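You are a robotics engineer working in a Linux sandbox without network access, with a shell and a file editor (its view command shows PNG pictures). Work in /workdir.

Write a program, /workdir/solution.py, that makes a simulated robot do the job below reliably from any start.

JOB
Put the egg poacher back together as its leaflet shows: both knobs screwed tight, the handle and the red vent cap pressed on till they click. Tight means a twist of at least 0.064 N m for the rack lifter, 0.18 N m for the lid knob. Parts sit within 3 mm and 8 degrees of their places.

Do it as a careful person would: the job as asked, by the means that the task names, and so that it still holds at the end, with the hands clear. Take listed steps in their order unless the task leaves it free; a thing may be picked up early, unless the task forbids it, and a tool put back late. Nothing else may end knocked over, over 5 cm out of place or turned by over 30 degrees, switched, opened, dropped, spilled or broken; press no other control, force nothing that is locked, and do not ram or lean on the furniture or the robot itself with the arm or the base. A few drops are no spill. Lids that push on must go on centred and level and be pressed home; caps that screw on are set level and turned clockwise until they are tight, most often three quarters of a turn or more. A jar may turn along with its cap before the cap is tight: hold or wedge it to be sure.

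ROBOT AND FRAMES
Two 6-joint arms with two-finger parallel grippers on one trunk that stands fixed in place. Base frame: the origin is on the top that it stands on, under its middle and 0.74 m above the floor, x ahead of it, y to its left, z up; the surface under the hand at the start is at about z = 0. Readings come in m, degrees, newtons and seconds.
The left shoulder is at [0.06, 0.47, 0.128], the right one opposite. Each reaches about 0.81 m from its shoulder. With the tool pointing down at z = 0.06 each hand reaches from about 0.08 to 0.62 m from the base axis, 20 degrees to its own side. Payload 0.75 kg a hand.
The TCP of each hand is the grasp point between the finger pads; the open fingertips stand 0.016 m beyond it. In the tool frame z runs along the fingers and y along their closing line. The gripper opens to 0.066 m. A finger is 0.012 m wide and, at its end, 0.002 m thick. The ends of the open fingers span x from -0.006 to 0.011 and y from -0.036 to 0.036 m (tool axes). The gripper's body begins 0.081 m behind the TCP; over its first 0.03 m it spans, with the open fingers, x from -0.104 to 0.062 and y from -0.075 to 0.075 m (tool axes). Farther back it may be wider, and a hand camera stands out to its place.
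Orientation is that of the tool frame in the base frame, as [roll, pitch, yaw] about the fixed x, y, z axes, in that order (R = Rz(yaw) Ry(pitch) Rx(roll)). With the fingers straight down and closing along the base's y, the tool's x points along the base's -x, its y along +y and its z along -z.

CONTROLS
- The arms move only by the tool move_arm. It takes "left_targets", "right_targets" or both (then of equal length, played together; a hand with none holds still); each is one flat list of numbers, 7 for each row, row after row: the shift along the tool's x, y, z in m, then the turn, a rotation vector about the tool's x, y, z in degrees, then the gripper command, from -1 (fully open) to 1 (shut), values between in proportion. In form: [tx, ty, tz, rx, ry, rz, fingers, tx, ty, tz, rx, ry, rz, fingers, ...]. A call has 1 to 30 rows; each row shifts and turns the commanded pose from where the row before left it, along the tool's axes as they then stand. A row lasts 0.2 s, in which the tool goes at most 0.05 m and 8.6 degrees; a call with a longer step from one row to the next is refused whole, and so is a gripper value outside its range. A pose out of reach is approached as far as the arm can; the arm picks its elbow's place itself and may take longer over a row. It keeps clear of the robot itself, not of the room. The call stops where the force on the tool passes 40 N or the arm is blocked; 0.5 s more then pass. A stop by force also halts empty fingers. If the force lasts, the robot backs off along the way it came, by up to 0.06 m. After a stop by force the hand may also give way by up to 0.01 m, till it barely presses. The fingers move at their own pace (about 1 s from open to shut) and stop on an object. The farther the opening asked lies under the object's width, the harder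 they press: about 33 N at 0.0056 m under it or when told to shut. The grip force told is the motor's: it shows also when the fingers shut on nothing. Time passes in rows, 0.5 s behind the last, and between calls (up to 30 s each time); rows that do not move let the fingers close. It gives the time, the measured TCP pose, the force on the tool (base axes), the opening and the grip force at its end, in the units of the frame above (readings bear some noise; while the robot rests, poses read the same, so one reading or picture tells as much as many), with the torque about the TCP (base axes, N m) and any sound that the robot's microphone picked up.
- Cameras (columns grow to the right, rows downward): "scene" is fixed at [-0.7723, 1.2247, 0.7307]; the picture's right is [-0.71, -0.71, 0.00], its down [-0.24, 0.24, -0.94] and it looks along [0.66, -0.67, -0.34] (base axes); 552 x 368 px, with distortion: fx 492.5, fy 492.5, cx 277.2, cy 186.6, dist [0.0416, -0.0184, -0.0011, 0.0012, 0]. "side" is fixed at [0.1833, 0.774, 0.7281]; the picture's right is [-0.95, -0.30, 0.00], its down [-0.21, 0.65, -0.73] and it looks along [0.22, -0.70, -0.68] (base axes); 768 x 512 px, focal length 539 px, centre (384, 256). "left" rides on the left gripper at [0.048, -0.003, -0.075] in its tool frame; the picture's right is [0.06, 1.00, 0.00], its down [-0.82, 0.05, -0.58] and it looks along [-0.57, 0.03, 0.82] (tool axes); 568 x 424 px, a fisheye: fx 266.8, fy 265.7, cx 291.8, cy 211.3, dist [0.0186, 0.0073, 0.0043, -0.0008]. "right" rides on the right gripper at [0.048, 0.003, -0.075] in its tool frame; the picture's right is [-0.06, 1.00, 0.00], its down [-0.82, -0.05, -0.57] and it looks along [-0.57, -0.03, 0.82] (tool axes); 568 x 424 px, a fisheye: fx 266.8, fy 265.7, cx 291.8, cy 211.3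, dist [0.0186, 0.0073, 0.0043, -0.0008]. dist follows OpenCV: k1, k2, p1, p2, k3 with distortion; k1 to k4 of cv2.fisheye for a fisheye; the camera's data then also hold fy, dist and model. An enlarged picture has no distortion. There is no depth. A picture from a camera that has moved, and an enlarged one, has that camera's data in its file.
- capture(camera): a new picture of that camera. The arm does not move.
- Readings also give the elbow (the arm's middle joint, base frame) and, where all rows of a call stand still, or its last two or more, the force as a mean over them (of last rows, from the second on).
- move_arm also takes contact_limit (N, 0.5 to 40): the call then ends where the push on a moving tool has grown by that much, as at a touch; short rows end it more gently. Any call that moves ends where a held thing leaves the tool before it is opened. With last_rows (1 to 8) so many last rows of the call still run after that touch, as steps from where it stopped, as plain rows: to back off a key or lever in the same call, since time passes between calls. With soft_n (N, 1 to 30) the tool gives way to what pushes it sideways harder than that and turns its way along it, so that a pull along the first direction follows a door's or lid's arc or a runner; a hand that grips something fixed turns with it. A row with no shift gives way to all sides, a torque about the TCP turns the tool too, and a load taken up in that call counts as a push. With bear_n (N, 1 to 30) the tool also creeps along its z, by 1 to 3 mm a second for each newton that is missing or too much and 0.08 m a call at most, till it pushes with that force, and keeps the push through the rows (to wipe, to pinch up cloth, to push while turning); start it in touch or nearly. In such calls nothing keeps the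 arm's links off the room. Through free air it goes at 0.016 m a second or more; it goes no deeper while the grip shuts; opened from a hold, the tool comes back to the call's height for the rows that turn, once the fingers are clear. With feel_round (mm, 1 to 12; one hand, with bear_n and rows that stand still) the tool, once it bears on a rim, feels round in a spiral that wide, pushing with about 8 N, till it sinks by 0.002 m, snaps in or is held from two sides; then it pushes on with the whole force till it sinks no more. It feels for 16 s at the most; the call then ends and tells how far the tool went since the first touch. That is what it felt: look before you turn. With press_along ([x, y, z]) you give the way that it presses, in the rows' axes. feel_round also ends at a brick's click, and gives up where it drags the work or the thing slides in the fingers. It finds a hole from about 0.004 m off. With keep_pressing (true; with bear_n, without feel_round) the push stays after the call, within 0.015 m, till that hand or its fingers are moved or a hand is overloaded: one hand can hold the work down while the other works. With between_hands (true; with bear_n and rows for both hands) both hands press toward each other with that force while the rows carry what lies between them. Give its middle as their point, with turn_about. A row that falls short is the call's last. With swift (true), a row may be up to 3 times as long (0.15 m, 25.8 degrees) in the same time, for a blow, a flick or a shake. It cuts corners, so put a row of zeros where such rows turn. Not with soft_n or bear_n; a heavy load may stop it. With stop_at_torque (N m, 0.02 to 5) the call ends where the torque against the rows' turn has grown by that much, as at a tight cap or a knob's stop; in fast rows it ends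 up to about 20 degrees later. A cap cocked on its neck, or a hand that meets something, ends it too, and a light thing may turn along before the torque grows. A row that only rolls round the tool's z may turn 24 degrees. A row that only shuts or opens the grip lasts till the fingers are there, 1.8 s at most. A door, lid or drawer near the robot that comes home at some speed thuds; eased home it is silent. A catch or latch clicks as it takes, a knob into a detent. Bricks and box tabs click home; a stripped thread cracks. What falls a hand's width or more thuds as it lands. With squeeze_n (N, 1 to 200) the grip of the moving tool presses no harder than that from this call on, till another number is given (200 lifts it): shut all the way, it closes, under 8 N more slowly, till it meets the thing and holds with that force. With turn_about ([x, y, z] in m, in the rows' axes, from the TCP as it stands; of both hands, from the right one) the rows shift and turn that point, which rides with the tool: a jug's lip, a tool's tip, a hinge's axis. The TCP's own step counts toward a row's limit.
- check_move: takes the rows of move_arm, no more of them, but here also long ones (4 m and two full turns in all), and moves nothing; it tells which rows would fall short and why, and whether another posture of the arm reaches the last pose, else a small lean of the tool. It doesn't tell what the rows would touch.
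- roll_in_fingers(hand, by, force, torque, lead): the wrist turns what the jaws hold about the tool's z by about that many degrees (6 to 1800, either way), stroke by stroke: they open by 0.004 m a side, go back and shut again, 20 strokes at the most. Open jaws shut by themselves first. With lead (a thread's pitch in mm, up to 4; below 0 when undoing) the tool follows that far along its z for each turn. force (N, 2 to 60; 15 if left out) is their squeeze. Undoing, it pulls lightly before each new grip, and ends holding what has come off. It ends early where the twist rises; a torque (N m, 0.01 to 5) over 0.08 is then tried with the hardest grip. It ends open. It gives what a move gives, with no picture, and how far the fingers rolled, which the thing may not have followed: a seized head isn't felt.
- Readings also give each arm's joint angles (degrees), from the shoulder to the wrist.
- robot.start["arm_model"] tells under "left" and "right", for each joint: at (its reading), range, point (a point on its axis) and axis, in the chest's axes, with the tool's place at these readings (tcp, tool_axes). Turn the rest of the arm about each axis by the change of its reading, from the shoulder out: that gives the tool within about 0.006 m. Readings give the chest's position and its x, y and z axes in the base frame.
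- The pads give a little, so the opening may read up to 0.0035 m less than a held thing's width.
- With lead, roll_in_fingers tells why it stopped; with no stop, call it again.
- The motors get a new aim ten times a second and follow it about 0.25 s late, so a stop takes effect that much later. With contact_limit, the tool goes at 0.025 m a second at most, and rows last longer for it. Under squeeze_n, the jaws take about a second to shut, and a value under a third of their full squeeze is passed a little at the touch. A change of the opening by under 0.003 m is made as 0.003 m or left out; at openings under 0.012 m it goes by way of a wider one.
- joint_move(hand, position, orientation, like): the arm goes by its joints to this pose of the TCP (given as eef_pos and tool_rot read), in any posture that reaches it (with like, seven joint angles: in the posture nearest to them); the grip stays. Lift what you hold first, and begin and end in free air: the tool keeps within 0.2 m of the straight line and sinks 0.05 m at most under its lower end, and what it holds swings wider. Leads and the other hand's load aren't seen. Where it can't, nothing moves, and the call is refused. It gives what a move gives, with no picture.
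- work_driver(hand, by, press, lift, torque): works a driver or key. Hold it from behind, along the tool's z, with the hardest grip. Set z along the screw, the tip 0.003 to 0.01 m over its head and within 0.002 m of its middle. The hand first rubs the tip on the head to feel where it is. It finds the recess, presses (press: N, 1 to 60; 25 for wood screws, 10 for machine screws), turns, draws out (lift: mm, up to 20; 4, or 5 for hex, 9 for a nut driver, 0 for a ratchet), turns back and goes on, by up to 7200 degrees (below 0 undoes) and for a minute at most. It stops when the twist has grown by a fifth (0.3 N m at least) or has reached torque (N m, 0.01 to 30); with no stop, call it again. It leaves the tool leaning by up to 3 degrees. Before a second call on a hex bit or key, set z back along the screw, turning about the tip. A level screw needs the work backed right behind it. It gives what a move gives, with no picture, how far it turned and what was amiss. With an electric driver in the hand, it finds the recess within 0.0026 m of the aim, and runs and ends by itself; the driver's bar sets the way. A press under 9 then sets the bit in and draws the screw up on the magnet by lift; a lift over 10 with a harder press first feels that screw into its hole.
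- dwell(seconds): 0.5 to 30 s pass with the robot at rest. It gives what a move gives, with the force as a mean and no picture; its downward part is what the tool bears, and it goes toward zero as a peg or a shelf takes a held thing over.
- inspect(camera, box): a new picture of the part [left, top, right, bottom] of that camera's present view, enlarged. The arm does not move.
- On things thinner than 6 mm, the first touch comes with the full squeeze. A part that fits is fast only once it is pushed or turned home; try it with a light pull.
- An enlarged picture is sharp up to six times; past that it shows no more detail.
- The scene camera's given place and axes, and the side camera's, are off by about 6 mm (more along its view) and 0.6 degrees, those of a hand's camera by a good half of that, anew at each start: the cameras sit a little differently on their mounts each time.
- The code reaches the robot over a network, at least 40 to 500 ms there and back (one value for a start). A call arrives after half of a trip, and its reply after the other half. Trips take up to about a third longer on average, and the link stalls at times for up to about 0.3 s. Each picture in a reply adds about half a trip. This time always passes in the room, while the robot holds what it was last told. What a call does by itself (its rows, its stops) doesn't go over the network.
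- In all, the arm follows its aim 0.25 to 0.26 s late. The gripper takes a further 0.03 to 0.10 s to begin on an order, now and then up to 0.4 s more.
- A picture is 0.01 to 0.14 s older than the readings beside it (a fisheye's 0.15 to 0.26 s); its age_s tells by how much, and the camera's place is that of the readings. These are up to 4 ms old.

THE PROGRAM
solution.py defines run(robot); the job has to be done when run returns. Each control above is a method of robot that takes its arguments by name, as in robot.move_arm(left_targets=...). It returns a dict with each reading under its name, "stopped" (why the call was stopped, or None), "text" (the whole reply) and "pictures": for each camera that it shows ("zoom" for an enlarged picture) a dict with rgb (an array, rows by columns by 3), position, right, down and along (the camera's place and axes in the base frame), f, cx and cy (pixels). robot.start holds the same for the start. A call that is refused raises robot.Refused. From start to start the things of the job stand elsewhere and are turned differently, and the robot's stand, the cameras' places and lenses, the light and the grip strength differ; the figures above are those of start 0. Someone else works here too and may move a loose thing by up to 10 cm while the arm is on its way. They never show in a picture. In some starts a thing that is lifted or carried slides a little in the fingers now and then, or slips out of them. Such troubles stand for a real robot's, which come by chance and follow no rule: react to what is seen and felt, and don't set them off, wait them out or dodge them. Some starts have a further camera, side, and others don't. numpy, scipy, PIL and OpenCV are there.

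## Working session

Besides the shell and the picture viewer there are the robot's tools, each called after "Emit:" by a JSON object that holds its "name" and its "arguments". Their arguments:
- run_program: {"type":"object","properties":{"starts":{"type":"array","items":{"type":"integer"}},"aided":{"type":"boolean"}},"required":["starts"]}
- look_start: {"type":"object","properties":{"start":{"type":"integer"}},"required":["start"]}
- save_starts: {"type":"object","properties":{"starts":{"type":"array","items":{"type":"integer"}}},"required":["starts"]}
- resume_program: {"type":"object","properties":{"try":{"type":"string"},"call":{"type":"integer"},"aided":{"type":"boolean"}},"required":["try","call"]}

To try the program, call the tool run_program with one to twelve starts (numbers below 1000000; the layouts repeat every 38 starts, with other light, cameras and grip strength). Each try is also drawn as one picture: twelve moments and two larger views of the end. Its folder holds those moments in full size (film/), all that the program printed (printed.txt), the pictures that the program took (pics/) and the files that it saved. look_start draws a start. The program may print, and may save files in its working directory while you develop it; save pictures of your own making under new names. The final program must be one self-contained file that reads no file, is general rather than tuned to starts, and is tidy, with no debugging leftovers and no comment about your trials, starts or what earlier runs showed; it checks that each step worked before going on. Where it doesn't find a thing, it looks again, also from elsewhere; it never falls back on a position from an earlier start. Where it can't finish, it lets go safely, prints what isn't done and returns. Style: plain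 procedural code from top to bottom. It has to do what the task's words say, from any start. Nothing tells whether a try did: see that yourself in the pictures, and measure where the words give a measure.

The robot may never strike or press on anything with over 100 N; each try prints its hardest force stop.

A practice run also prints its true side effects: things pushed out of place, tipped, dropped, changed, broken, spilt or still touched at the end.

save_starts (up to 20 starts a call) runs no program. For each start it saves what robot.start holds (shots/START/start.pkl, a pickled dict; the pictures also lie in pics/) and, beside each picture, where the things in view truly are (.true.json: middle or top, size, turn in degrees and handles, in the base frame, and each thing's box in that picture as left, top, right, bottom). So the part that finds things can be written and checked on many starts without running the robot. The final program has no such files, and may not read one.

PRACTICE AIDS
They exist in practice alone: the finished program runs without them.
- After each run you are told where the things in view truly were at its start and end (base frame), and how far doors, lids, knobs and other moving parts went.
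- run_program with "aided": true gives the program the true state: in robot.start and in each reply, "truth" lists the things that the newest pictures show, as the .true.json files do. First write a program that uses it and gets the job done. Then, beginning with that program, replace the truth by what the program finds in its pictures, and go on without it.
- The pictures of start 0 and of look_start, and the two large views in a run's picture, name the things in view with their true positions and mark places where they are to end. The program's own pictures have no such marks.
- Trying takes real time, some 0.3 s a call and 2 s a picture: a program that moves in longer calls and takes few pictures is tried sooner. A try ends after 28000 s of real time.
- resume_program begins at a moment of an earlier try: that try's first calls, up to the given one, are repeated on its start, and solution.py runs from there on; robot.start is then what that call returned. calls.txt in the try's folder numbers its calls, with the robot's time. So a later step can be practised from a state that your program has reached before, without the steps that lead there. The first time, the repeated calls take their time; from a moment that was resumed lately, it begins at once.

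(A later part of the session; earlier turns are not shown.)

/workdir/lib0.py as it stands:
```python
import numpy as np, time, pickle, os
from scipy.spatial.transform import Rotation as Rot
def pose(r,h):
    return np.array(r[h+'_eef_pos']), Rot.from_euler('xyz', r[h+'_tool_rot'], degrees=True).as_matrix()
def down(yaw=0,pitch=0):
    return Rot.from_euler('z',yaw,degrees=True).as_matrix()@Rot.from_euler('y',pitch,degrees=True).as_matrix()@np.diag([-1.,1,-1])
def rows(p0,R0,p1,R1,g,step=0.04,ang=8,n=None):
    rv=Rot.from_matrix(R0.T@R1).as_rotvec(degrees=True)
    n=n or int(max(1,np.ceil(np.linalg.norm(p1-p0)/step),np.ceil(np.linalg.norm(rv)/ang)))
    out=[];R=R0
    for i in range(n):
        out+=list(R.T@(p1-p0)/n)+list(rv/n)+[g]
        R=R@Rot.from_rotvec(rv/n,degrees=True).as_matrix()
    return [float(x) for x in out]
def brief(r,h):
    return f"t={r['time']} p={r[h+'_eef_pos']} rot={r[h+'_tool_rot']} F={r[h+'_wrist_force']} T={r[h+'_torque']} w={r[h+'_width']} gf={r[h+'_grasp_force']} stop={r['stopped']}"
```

```bash
cd /workdir; cat >> lib0.py <<'EOF'
class A:
    pass
S=A()
def init(robot):
    S.robot=robot; S.r=robot.start; S.g={'left':-1,'right':-1}; S.n=0
def mv(h,rw,**k):
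    for i in range(0,len(rw),210):
        S.r=S.robot.move_arm(**{h+'_targets':rw[i:i+210]},**k)
        if S.r['stopped']: print('STOP',S.r['stopped']);break
    return S.r
def goto(h,p,R,it=1,**k):
    for i in range(it):
        p0,R0=pose(S.r,h)
        mv(h,rows(p0,R0,np.array(p,float),R,S.g[h]),**k)
    return S.r
def grip(h,g,**k):
    S.g[h]=g
    return mv(h,[0,0,0,0,0,0,g],**k)
def save(name,pic,h=None):
    d=dict(pic); d['r']={k:v for k,v in S.r.items() if k not in('pictures','text')}
    pickle.dump(d,open(name+'.pkl','wb'))
    from PIL import Image
    Image.fromarray(pic['rgb']).save(name+'.png')
def cap(h,name):
    r=S.robot.capture(camera=h); save(name,r['pictures'][h]); return r['pictures'][h]
def zoom(h,box,name):
    r=S.robot.inspect(camera=h,box=[float(b) for b in box]); save(name,r['pictures']['zoom']); return r['pictures']['zoom']
def proj(pic,P):
    P=np.atleast_2d(P)-pic['position']
    x,y,z=P@pic['right'],P@pic['down'],P@pic['along']
    if pic.get('model')=='fisheye':
        r=np.hypot(x,y)+1e-12; th=np.arctan2(r,z); k=pic['dist']
        d=th*(1+k[0]*th**2+k[1]*th**4+k[2]*th**6+k[3]*th**8)/r
        return np.c_[pic['f']*x*d+pic['cx'],pic['fy']*y*d+pic['cy']]
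    return np.c_[pic['f']*x/z+pic['cx'],pic['f']*y/z+pic['cy']]
def truth(name):
    return [t for t in S.robot.start['truth'] if t['name']==name]
EOF
cat lib0.py > solution.py; cat >> solution.py <<'EOF'
def run(robot):
    init(robot)
    for i,(u,v) in enumerate([(372,358),(328,358),(283,358),(372,272),(328,272),(283,272),(236,272),(236,358)]):
        pass
    for i,(u,v) in enumerate([(382,345),(327,350),(272,350),(212,348),(372,270),(322,268),(268,272),(217,270)]):
        zoom('left',[u-35,v-28,u+35,v+28],f'leaf{i}')
    def look(h,name,c,yaw=0,pitch=0,d=0.07,z=None):
        R=down(yaw,pitch); c=np.array(c)
        cam=np.array([0.048,0,-0.075]); al=np.array([-0.57,0,0.82]); al=Rot.from_euler('y',-12,degrees=True).apply(al)
        p=c-R@(cam+al*d)
        print(name,p)
        p0,R0=pose(S.r,h)
        goto(h,[p0[0],p0[1],max(p0[2],0.13)],R0)
        goto(h,[p[0],p[1],max(p[2],0.13)],R)
        goto(h,p,R,2)
        pic=cap(h,name); u,v=proj(pic,c)[0]
        z=z or 60
        zoom(h,[u-z*1.33,v-z,u+z*1.33,v+z],name+'_z')
    goto('left',[0.3,0.3,0.25],down())
    h='right'
    look(h,'lifter',truth('rack lifter')[0]['centre'],d=0.16,z=36)
    look(h,'knob',truth('lid knob')[0]['centre'],d=0.16,z=45)
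    look(h,'knob2',truth('lid knob')[0]['centre'],yaw=60,pitch=-20,d=0.16,z=45)
    look(h,'handle',truth('poacher handle')[0]['centre'],d=0.19,z=100,pitch=20)
    look(h,'handle2',np.array(truth('poacher handle')[0]['centre'])+[0,0.05,0],d=0.16,z=45,pitch=20)
    look(h,'rack',truth('poacher rack')[0]['centre'],d=0.2,z=120,pitch=10)
    look(h,'rack2',truth('poacher rack')[0]['centre'],d=0.16,z=36,pitch=-10,yaw=20)
    look(h,'tab',[0.407,-0.146,0.05],d=0.17,z=45,yaw=90,pitch=-10)
    look(h,'tab2',[0.407,-0.146,0.05],d=0.17,z=45,yaw=0,pitch=-10)
    look(h,'pan',[0.405,-0.031,0.05],d=0.26,z=130,yaw=30,pitch=0)
    goto(h,[0.3,-0.3,0.25],down())
    h='left'
    look(h,'guard',truth('finger guard')[0]['centre'],yaw=-120,d=0.17,z=45)
    look(h,'cup',[0.231, 0.238, 0.034],yaw=-40,d=0.17,z=70)
    look(h,'cap',truth('vent cap')[0]['centre'],d=0.15,z=36)
    look(h,'lid',truth('poacher lid')[0]['centre'],d=0.22,z=120,yaw=-40)
    look(h,'lid2',np.array(truth('poacher lid')[0]['centre'])+[0.02,0,0.01],d=0.17,z=55,yaw=-70,pitch=-15)
EOF
cat > mont.py <<'EOF'
import sys
from PIL import Image, ImageDraw
def mont(files,out,cols=3,w=568,rot=0):
    ims=[Image.open(f).convert('RGB').rotate(rot) for f in files]
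    ims=[im.resize((w,int(im.height*w/im.width))) for im in ims]
    h=max(im.height for im in ims)
    W=Image.new('RGB',(cols*w,h*((len(ims)+cols-1)//cols)))
    for i,(im,f) in enumerate(zip(ims,files)):
        ImageDraw.Draw(im).text((3,3),f.split('/')[-1][:-4],fill=(255,255,0))
        W.paste(im,((i%cols)*w,(i//cols)*h))
    W.save(out)
if __name__=='__main__':
    mont(sys.argv[5:],sys.argv[1],int(sys.argv[2]),int(sys.argv[3]),int(sys.argv[4]))
EOF
```

```text
(no output)
```

Emit:
{"name": "run_program", "arguments": {"starts": [0], "aided": true}}

```text
start 0: the program ran to its end; ended at 92 s after 100 calls; force stops 0; side effects: none; picture: runs/006_start0/film.png
truly, at the start (base frame, m): poacher pan middle [0.405, -0.031, 0.041], turned -89.0 degrees; poacher rack middle [0.278, -0.282, 0.022], turned -89.0 degrees; poaching cup middle [0.252, 0.402, 0.034], turned -97.0 degrees; poaching cup middle [0.231, 0.238, 0.034], turned -145.0 degrees; poaching cup middle [0.234, 0.079, 0.034], turned -64.0 degrees; poaching cup middle [0.235, -0.023, 0.034], turned -99.0 degrees; poacher lid middle [0.407, 0.22, 0.032], turned -89.0 degrees; finger guard middle [0.086, 0.125, 0.004], turned -68.0 degrees; rack lifter middle [0.178, -0.159, 0.024], turned -138.0 degrees; lid knob middle [0.432, -0.211, 0.027], turned -14.0 degrees; vent cap middle [0.363, 0.37, 0.02], turned 9.0 degrees; poacher handle middle [0.489, -0.248, 0.021], turned -85.0 degrees; poacher board middle [0.35, -0.016, 0.006], turned -89.0 degrees; egg poacher leaflet middle [0.644, 0.235, 0.133], turned -90.0 degrees; grease filter leaflet middle [0.644, -0.205, 0.133], turned -90.0 degrees
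truly, at the end (base frame, m): poacher pan middle [0.405, -0.031, 0.041], turned -89.0 degrees; poacher rack middle [0.277, -0.282, 0.022], turned -89.0 degrees; poaching cup middle [0.252, 0.402, 0.034], turned -97.0 degrees; poaching cup middle [0.231, 0.238, 0.034], turned -145.0 degrees; poaching cup middle [0.234, 0.079, 0.034], turned -64.0 degrees; poaching cup middle [0.235, -0.023, 0.034], turned -99.0 degrees; poacher lid middle [0.407, 0.22, 0.032], turned -89.0 degrees; finger guard middle [0.086, 0.125, 0.004], turned -68.0 degrees; rack lifter middle [0.178, -0.159, 0.024], turned -138.0 degrees; lid knob middle [0.432, -0.211, 0.027], turned -14.0 degrees; vent cap middle [0.363, 0.37, 0.02], turned 9.0 degrees; poacher handle middle [0.489, -0.248, 0.021], turned -85.0 degrees; egg poacher leaflet middle [0.644, 0.235, 0.133], turned -90.0 degrees; poacher board middle [0.35, -0.016, 0.006], turned -89.0 degrees; grease filter leaflet middle [0.644, -0.205, 0.133], turned -90.0 degrees
lifter [ 0.10951492 -0.159       0.05837142]
knob [ 0.36351492 -0.211       0.06137142]
knob2 [ 0.39394468 -0.27691375  0.03587529]
handle [ 0.42289087 -0.248       0.1034623 ]
handle2 [ 0.4364008  -0.198       0.07672184]
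rack [ 0.19259309 -0.282       0.09972586]
rack2 [ 0.20901419 -0.30710878  0.04395693]
STOP stopped in row 4 (right hand): the arm was blocked (upper arm on something outside); the commanded pose is now the measured one
tab [ 0.407      -0.22776989  0.07742458]
STOP stopped in row 3 (right hand): the arm was blocked (upper arm on something outside); the commanded pose is now the measured one
tab2 [ 0.32523011 -0.146       0.07742458]
pan [ 0.28264079 -0.10164412  0.15272856]
guard [0.1238827  0.19061475 0.04520713]
cup [0.17296034 0.28670106 0.07520713]
cap [0.30179524 0.37       0.04753571]
lid [0.32107511 0.29209954 0.1073857 ]
lid2 [0.39832197 0.29879223 0.06219351]
```

```bash
cd /workdir; d=$(ls -d runs/* | tail -1); python3 mont.py tmp/a.png 3 520 180 $d/leaf[0-57].png $d/leaf6.png; python3 mont.py tmp/b.png 4 400 180 $d/[a-k]*_z.png $d/li*_z.png $d/[m-z]*_z.png
```

```text
(no output)
```

View /workdir/tmp/a.png

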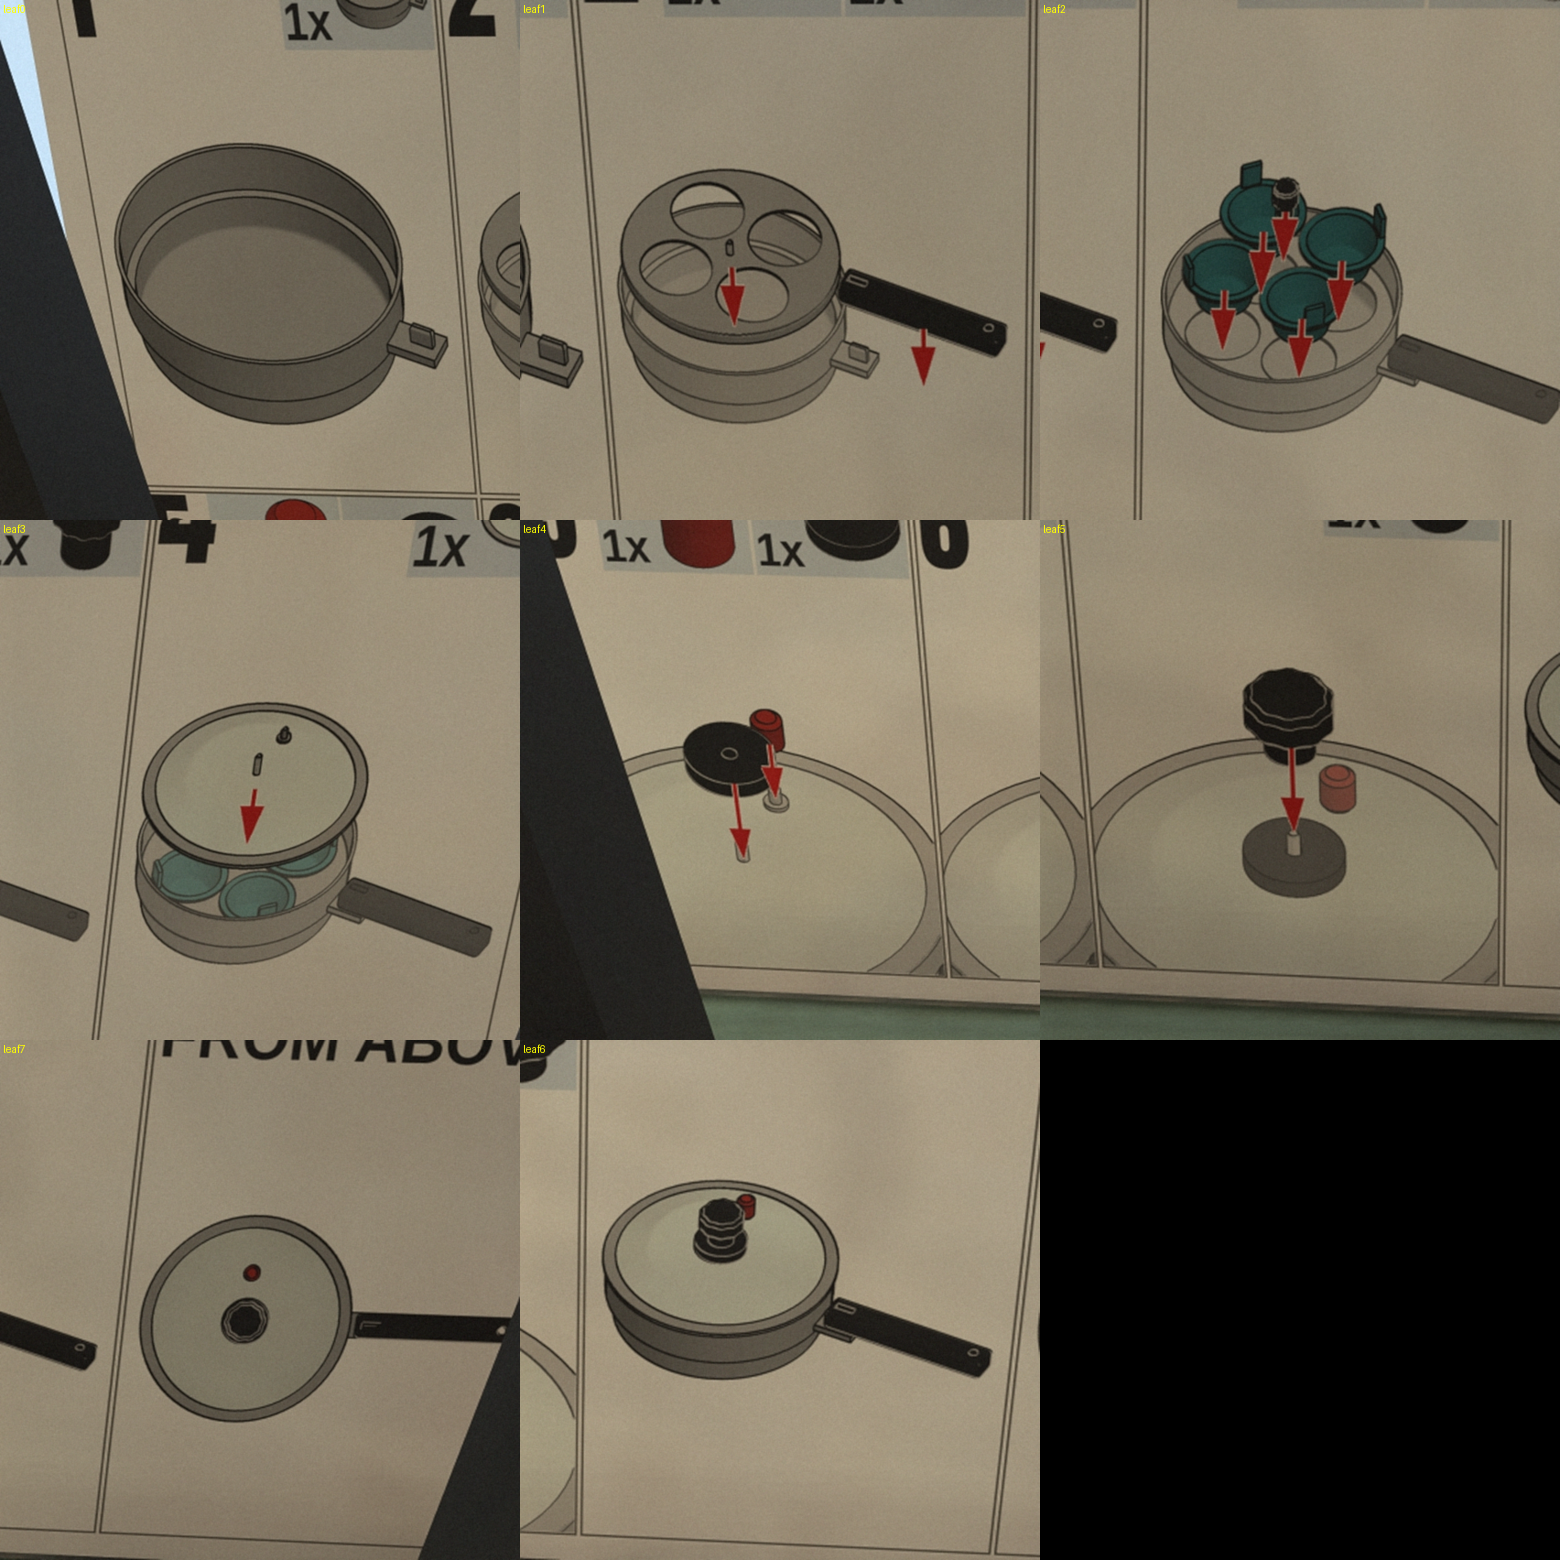

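View /workdir/tmp/b.png

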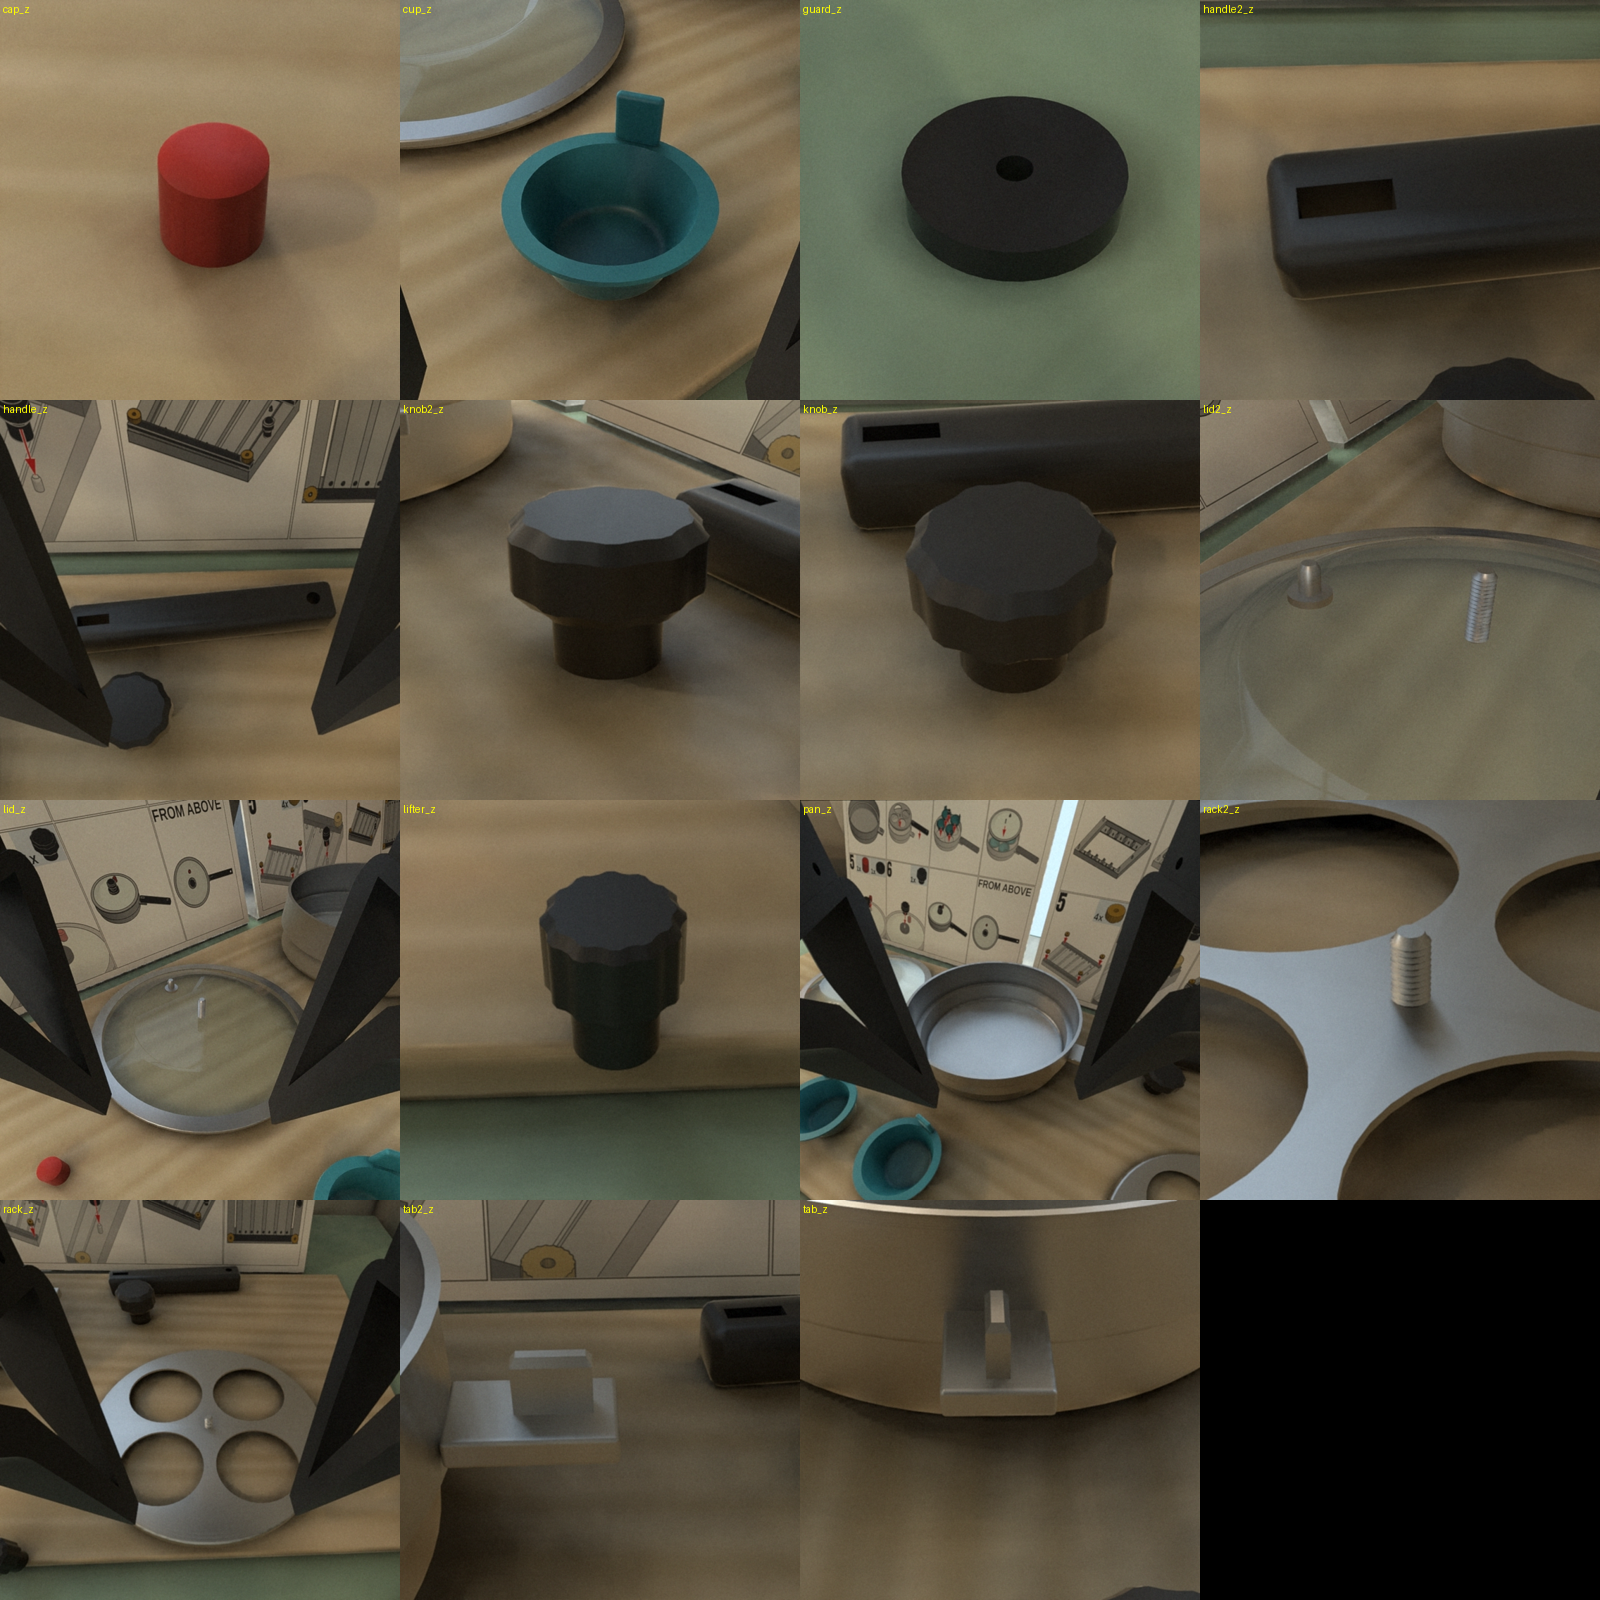

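```bash
cd /workdir; cat > tmp/k.py <<'EOF'
import pickle,numpy as np,glob
for n in ('rack','rack2','tab','tab2','pan','lifter','guard'):
    d=pickle.load(open(f'runs/006_start0/{n}.pkl','rb'));r=d['r']
    h='left' if n=='guard' else 'right'
    print(n,r[h+'_eef_pos'],r[h+'_tool_rot'],r[h+'_joint angles'],r[h+'_elbow'],[v for k,v in r.items() if 'allow' in k])
for s in (0,1,5):
    st=pickle.load(open(f'shots/{s}/start.pkl','rb'))
    for h in('left','right'):
        m=st['arm_model'][h]; P=np.array(m['point']); 
        a=P[3]-P[1]; b=P[5]-P[3]; t=np.array(m['tcp'])-P[5]
        print(h,m['at'],np.linalg.norm(a),np.linalg.norm(b),np.linalg.norm(t), 'upper tilt',np.degrees(np.arctan2(np.hypot(*a[:2]),a[2])),'fore',np.degrees(np.arctan2(np.hypot(*b[:2]),b[2])),'az',np.degrees(np.arctan2(b[1],b[0])), np.array(m['tool_axes'])@t)
EOF
python3 tmp/k.py; cat runs/006_start0/calls.txt | sed -n 40,60p; python3 mont.py tmp/a.png 2 568 0 runs/006_start0/{rack2,tab,guard,lid}.png
```

```text
rack [0.1915, -0.2836, 0.0965] [-179.7, -10.4, -179.7] [48.2, -13.7, 0.0, 131.7, 8.0, 69.4, 44.5] [0.051, -0.4801, 0.4341] [[130.0, -220.0]]
rack2 [0.2093, -0.3075, 0.0427] [-179.7, 10.2, -159.7] [52.6, -18.7, 0.0, 148.5, -8.4, 42.0, 38.1] [0.0359, -0.502, 0.431] [[130.0, -210.0]]
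tab [0.4081, -0.2279, 0.0765] [-179.9, 9.9, -89.8] [30.8, 14.9, 0.0, 100.7, 9.8, 59.6, -64.1] [0.175, -0.4011, 0.4031] [[240.0, -110.0]]
tab2 [0.3264, -0.1462, 0.077] [-179.9, 9.9, 179.9] [54.4, 13.7, 0.0, 102.3, -9.4, 58.6, 59.0] [0.1349, -0.3649, 0.405] [[110.0, -230.0]]
pan [0.282, -0.1004, 0.1538] [179.8, -0.1, -149.6] [58.9, 15.0, 0.0, 84.4, 0.3, 80.7, 28.4] [0.13, -0.354, 0.4018] [[140.0, -200.0]]
lifter [0.1077, -0.159, 0.0579] [179.5, -0.1, -179.9] [81.2, 1.1, 0.0, 123.2, 0.3, 55.3, 80.9] [0.07, -0.4051, 0.4269] [[90.0, -250.0]]
guard [0.1234, 0.1907, 0.0433] [180.0, -0.2, 59.5] [77.3, -1.5, 0.0, 129.8, -0.2, 51.9, -43.1] [0.071, 0.419, 0.4289] [[130.0, -210.0]]
left [49.34, 1.8, 0.0, 76.49, 0.02, 102.32, 49.27] 0.30586810883124116 0.2999710152664754 0.19971064067795685 upper tilt 13.023901711299755 fore 78.28640630485215 az -49.335231474559386 [2.2560000e-05 2.1720000e-05 1.9970099e-01]
right [60.4, 18.54, 0.0, 53.95, 0.04, 108.17, 60.26] 0.3058418709071732 0.3000353645822439 0.19981361314985524 upper tilt 29.761908891845344 fore 72.48445626335734 az 60.40662877778613 [ 1.0470000e-04 -3.9680000e-05  1.9980622e-01]
left [39.85, 4.3, 0.0, 82.99, -0.11, 93.39, 39.75] 0.30585986987507857 0.30000674992406423 0.1997146714690736 upper tilt 15.525134556940827 fore 87.28704715280362 az -39.869219443239835 [8.3460000e-05 1.0150000e-04 1.9970778e-01]
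right [62.46, 32.01, 0.0, 41.78, 0.08, 107.06, 62.36] 0.3058612267025685 0.29998973315765326 0.1998220458307841 upper tilt 43.2446516622337 fore 73.77900955211766 az 62.45638936202169 [1.4471000e-04 3.9950000e-05 1.9982329e-01]
left [40.2, 5.82, 0.0, 81.02, -0.02, 93.85, 40.11] 0.30584705327990325 0.29998314952676924 0.19981363817317374 upper tilt 17.053095749243624 fore 86.82783511704187 az -40.19254991110176 [ 6.2920000e-05 -1.9740000e-05  1.9980692e-01]
right [51.54, 17.46, 0.0, 56.43, 0.03, 106.8, 51.42] 0.30585221921705913 0.3000464464045525 0.19981466412653506 upper tilt 28.691065901097776 fore 73.8815701548806 az 51.53576091158939 [ 8.4080000e-05 -5.9590000e-05  1.9980815e-01]
40 32.8 s move_arm
41 34.8 s move_arm
42 35.6 s move_arm
43 36.5 s move_arm
44 36.6 s capture
45 36.9 s inspect
46 38.0 s move_arm
47 39.5 s move_arm
48 40.7 s move_arm
49 41.5 s move_arm
50 41.7 s capture
51 42.0 s inspect
52 43.5 s move_arm
53 46.0 s move_arm
54 47.0 s move_arm
55 47.9 s move_arm
56 48.0 s capture
57 48.3 s inspect
58 49.6 s move_arm
59 52.7 s move_arm
60 53.7 s move_arm
```

View /workdir/tmp/a.png

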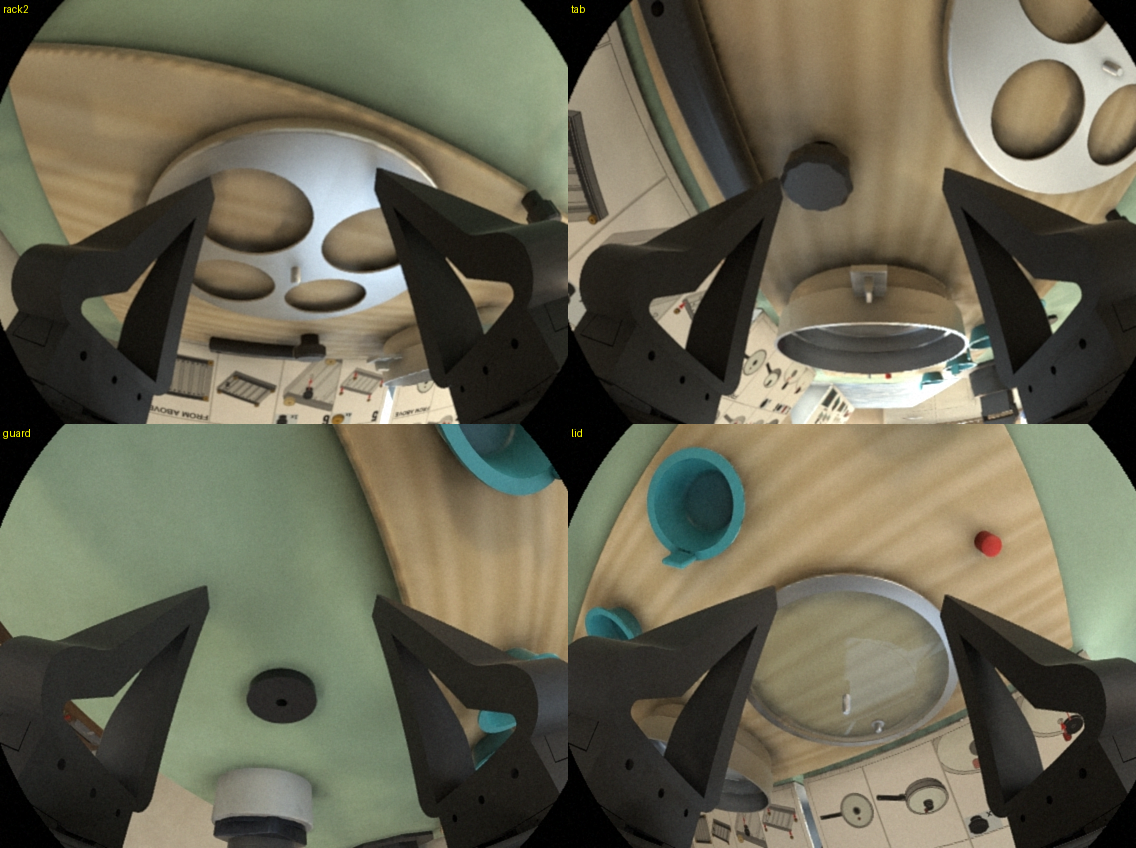

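```bash
cd /workdir
cat >> lib0.py <<'EOF'
def ik(h,p,R):
    s=1 if h=='left' else -1
    w=np.array(p)-0.1998*R[:,2]-np.array([0.06,0.47*s,0.128])
    r=np.hypot(w[0],w[1]); d=np.linalg.norm(w)
    if d>0.6058: return d,None
    a=np.degrees(np.arctan2(r,w[2])-np.arccos((0.30585**2+d*d-0.09)/(2*0.30585*d)))-11.22
    return d,a
EOF
cat lib0.py > solution.py; cat >> solution.py <<'EOF'
def run(robot):
    init(robot)
    rng=np.random.default_rng(1)
    n=0
    for h,s in(('right',-1),('left',1)):
        for i,g in enumerate((-1,-0.5,0,0.5,0.8,1)):
            grip(h,g); cap(h,f'fing_{h}_{i}'); zoom(h,[190,120,400,270],f'fingz_{h}_{i}')
        grip(h,-1)
    goto('left',[0.3,0.3,0.25],down())
    for h,s in(('right',-1),('left',1)):
        L=[]
        for yaw in (-40,0,45,90,135,180):
            L.append((0.33,0.08,0.13,yaw,0))
        L+=[(0.33,0.08,0.13,90,0),(0.33,0.08,0.13,90,15),(0.33,0.08,0.13,90,-15),(0.33,0.08,0.20,45,0),(0.33,0.08,0.13,45,0),(0.36,0.02,0.12,45,0),(0.45,0.15,0.11,45,0),(0.45,0.25,0.11,90,0),(0.45,0.35,0.11,90,0),(0.33,0.35,0.11,45,0),(0.27,0.25,0.10,20,0),(0.2,0.15,0.10,0,0),(0.14,0.1,0.10,0,0),(0.2,0.0,0.10,0,0),(0.22,-0.07,0.10,0,0),(0.25,0.1,0.3,0,0),(0.3,0.3,0.25,0,0)]
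        for x,y,z,yaw,pitch in L:
            R=down(-s*yaw,pitch); p=[x,s*y,z]
            print(h,p,ik(h,p,R))
            goto(h,p,R,2)
            cap(h,f'cal{n:02d}_{h}'); n+=1
EOF
```

```text
(no output)
```

Emit:
{"name": "run_program", "arguments": {"starts": [1,5], "aided": true}}

```text
start 1: the program ran to its end; ended at 134 s after 177 calls; force stops 0; side effects: none; picture: runs/007_start1/film.png
truly, at the start (base frame, m): poacher pan middle [0.405, -0.001, 0.041], turned -90.0 degrees; poacher rack middle [0.319, -0.306, 0.022], turned 155.0 degrees; poaching cup middle [0.244, 0.38, 0.034], turned -38.0 degrees; poaching cup middle [0.207, 0.231, 0.034], turned 0.0 degrees; poaching cup middle [0.235, 0.111, 0.034], turned -65.0 degrees; poaching cup middle [0.235, 0.009, 0.034], turned -100.0 degrees; poacher lid middle [0.41, 0.25, 0.032], turned -90.0 degrees; finger guard middle [0.115, -0.064, 0.004], turned -30.0 degrees; rack lifter middle [0.253, -0.137, 0.024], turned 27.0 degrees; lid knob middle [0.49, -0.13, 0.027], turned -90.0 degrees; vent cap middle [0.374, 0.422, 0.02], turned -92.0 degrees; poacher handle middle [0.48, -0.26, 0.021], turned -90.0 degrees; poacher board middle [0.35, 0.015, 0.006], turned -90.0 degrees; egg poacher leaflet middle [0.644, 0.235, 0.133], turned -90.0 degrees; grease filter leaflet middle [0.644, -0.205, 0.133], turned -90.0 degrees
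truly, at the end (base frame, m): poacher pan middle [0.405, -0.001, 0.041], turned -90.0 degrees; poacher rack middle [0.319, -0.306, 0.022], turned 155.0 degrees; poaching cup middle [0.244, 0.38, 0.034], turned -38.0 degrees; poaching cup middle [0.207, 0.231, 0.034], turned 0.0 degrees; poaching cup middle [0.235, 0.111, 0.034], turned -65.0 degrees; poaching cup middle [0.235, 0.009, 0.034], turned -100.0 degrees; poacher lid middle [0.41, 0.25, 0.032], turned -90.0 degrees; finger guard middle [0.115, -0.064, 0.004], turned -30.0 degrees; rack lifter middle [0.253, -0.137, 0.024], turned 27.0 degrees; lid knob middle [0.49, -0.13, 0.027], turned -90.0 degrees; vent cap middle [0.374, 0.422, 0.02], turned -92.0 degrees; poacher handle middle [0.48, -0.26, 0.021], turned -90.0 degrees; egg poacher leaflet middle [0.644, 0.235, 0.133], turned -90.0 degrees; poacher board middle [0.35, 0.015, 0.006], turned -90.0 degrees; grease filter leaflet middle [0.644, -0.205, 0.133], turned -90.0 degrees
oat64(3.2232715583755844))
right [0.14, -0.1, 0.1] (np.float64(0.4157105242834249), np.float64(8.280389407630798))
right [0.2, -0.0, 0.1] (np.float64(0.5196299067605713), np.float64(28.861575468881142))
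right [0.22, 0.07, 0.1] (np.float64(0.5888253051627452), np.float64(48.33458065098141))
right [0.25, -0.1, 0.3] (np.float64(0.5578846117253997), np.float64(14.267481203604946))
right [0.3, -0.3, 0.25] (np.float64(0.43595325437482396), np.float64(-12.243692100812936))
left [0.33, 0.08, 0.13] (np.float64(0.5154835011908723), np.float64(24.377093350505554))
left [0.33, 0.08, 0.13] (np.float64(0.5154835011908723), np.float64(24.377093350505554))
left [0.33, 0.08, 0.13] (np.float64(0.5154835011908723), np.float64(24.377093350505554))
left [0.33, 0.08, 0.13] (np.float64(0.5154835011908723), np.float64(24.377093350505554))
left [0.33, 0.08, 0.13] (np.float64(0.5154835011908723), np.float64(24.377093350505554))
left [0.33, 0.08, 0.13] (np.float64(0.5154835011908723), np.float64(24.377093350505554))
left [0.33, 0.08, 0.13] (np.float64(0.5154835011908723), np.float64(24.377093350505554))
left [0.33, 0.08, 0.13] (np.float64(0.5532010513234112), np.float64(34.32401395224494))
left [0.33, 0.08, 0.13] (np.float64(0.4747216159555123), np.float64(16.552584661904646))
left [0.33, 0.08, 0.2] (np.float64(0.5466948326077355), np.float64(23.700102075519226))
left [0.33, 0.08, 0.13] (np.float64(0.5154835011908723), np.float64(24.377093350505554))
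left [0.36, 0.02, 0.12] (np.float64(0.5738355513559612), np.float64(40.7306332170106))
left [0.45, 0.15, 0.11] (np.float64(0.5362380441557648), np.float64(31.515686709277))
left [0.45, 0.25, 0.11] (np.float64(0.4832713937323417), np.float64(20.007292267062688))
left [0.45, 0.35, 0.11] (np.float64(0.4467115848061252), np.float64(12.774061613493023))
left [0.33, 0.35, 0.11] (np.float64(0.3469167623508556), np.float64(-7.103102496160154))
left [0.27, 0.25, 0.1] (np.float64(0.34930679924673663), np.float64(-4.692013038989187))
left [0.2, 0.15, 0.1] (np.float64(0.3892495857415907), np.float64(3.2232715583755844))
left [0.14, 0.1, 0.1] (np.float64(0.4157105242834249), np.float64(8.280389407630798))
left [0.2, 0.0, 0.1] (np.float64(0.5196299067605713), np.float64(28.861575468881142))
left [0.22, -0.07, 0.1] (np.float64(0.5888253051627452), np.float64(48.33458065098141))
left [0.25, 0.1, 0.3] (np.float64(0.5578846117253997), np.float64(14.267481203604946))
left [0.3, 0.3, 0.25] (np.float64(0.43595325437482396), np.float64(-12.243692100812936))

start 5: the program ran to its end; ended at 156 s after 177 calls; force stops 0; side effects: none; picture: runs/007_start5/film.png
truly, at the start (base frame, m): poacher pan middle [0.405, -0.001, 0.041], turned -90.0 degrees; poacher rack middle [0.275, -0.25, 0.022], turned -90.0 degrees; poaching cup middle [0.214, 0.356, 0.034], turned 102.0 degrees; poaching cup middle [0.235, 0.213, 0.034], turned -125.0 degrees; poaching cup middle [0.235, 0.111, 0.034], turned -65.0 degrees; poaching cup middle [0.235, 0.009, 0.034], turned -100.0 degrees; poacher lid middle [0.41, 0.25, 0.032], turned -90.0 degrees; finger guard middle [0.118, 0.011, 0.004], turned 19.0 degrees; rack lifter middle [0.265, -0.11, 0.024], turned -90.0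 degrees; lid knob middle [0.416, -0.296, 0.027], turned 112.0 degrees; vent cap middle [0.429, 0.373, 0.02], turned 33.0 degrees; poacher handle middle [0.495, -0.263, 0.021], turned 104.0 degrees; poacher board middle [0.35, 0.015, 0.006], turned -90.0 degrees; egg poacher leaflet middle [0.641, 0.272, 0.133], turned -89.0 degrees; grease filter leaflet middle [0.644, -0.205, 0.133], turned -90.0 degrees
truly, at the end (base frame, m): poacher pan middle [0.405, -0.001, 0.041], turned -90.0 degrees; poacher rack middle [0.275, -0.25, 0.022], turned -90.0 degrees; poaching cup middle [0.214, 0.356, 0.034], turned 102.0 degrees; poaching cup middle [0.235, 0.213, 0.034], turned -125.0 degrees; poaching cup middle [0.235, 0.111, 0.034], turned -65.0 degrees; poaching cup middle [0.235, 0.009, 0.034], turned -100.0 degrees; poacher lid middle [0.41, 0.25, 0.032], turned -90.0 degrees; finger guard middle [0.118, 0.011, 0.004], turned 19.0 degrees; rack lifter middle [0.265, -0.11, 0.024], turned -90.0 degrees; lid knob middle [0.416, -0.296, 0.027], turned 112.0 degrees; vent cap middle [0.429, 0.373, 0.02], turned 33.0 degrees; poacher handle middle [0.495, -0.263, 0.021], turned 104.0 degrees; egg poacher leaflet middle [0.641, 0.272, 0.133], turned -89.0 degrees; poacher board middle [0.35, 0.015, 0.006], turned -90.0 degrees; grease filter leaflet middle [0.644, -0.205, 0.133], turned -90.0 degrees
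oat64(3.2232715583755844))
right [0.14, -0.1, 0.1] (np.float64(0.4157105242834249), np.float64(8.280389407630798))
right [0.2, -0.0, 0.1] (np.float64(0.5196299067605713), np.float64(28.861575468881142))
right [0.22, 0.07, 0.1] (np.float64(0.5888253051627452), np.float64(48.33458065098141))
right [0.25, -0.1, 0.3] (np.float64(0.5578846117253997), np.float64(14.267481203604946))
right [0.3, -0.3, 0.25] (np.float64(0.43595325437482396), np.float64(-12.243692100812936))
left [0.33, 0.08, 0.13] (np.float64(0.5154835011908723), np.float64(24.377093350505554))
left [0.33, 0.08, 0.13] (np.float64(0.5154835011908723), np.float64(24.377093350505554))
left [0.33, 0.08, 0.13] (np.float64(0.5154835011908723), np.float64(24.377093350505554))
left [0.33, 0.08, 0.13] (np.float64(0.5154835011908723), np.float64(24.377093350505554))
left [0.33, 0.08, 0.13] (np.float64(0.5154835011908723), np.float64(24.377093350505554))
left [0.33, 0.08, 0.13] (np.float64(0.5154835011908723), np.float64(24.377093350505554))
left [0.33, 0.08, 0.13] (np.float64(0.5154835011908723), np.float64(24.377093350505554))
left [0.33, 0.08, 0.13] (np.float64(0.5532010513234112), np.float64(34.32401395224494))
left [0.33, 0.08, 0.13] (np.float64(0.4747216159555123), np.float64(16.552584661904646))
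left [0.33, 0.08, 0.2] (np.float64(0.5466948326077355), np.float64(23.700102075519226))
left [0.33, 0.08, 0.13] (np.float64(0.5154835011908723), np.float64(24.377093350505554))
left [0.36, 0.02, 0.12] (np.float64(0.5738355513559612), np.float64(40.7306332170106))
left [0.45, 0.15, 0.11] (np.float64(0.5362380441557648), np.float64(31.515686709277))
left [0.45, 0.25, 0.11] (np.float64(0.4832713937323417), np.float64(20.007292267062688))
left [0.45, 0.35, 0.11] (np.float64(0.4467115848061252), np.float64(12.774061613493023))
left [0.33, 0.35, 0.11] (np.float64(0.3469167623508556), np.float64(-7.103102496160154))
left [0.27, 0.25, 0.1] (np.float64(0.34930679924673663), np.float64(-4.692013038989187))
left [0.2, 0.15, 0.1] (np.float64(0.3892495857415907), np.float64(3.2232715583755844))
left [0.14, 0.1, 0.1] (np.float64(0.4157105242834249), np.float64(8.280389407630798))
left [0.2, 0.0, 0.1] (np.float64(0.5196299067605713), np.float64(28.861575468881142))
left [0.22, -0.07, 0.1] (np.float64(0.5888253051627452), np.float64(48.33458065098141))
left [0.25, 0.1, 0.3] (np.float64(0.5578846117253997), np.float64(14.267481203604946))
left [0.3, 0.3, 0.25] (np.float64(0.43595325437482396), np.float64(-12.243692100812936))
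```

```bash
cd /workdir; ls -d runs/*; d=$(ls -d runs/* | tail -1); python3 mont.py tmp/a.png 3 500 0 $d/fingz_right_[0-5].png; grep STOP runs/00[7-9]*/printed.txt
```

```text
runs/002_start0
runs/004_start9
runs/005_start0
runs/006_start0
runs/007_start1
runs/007_start5
```

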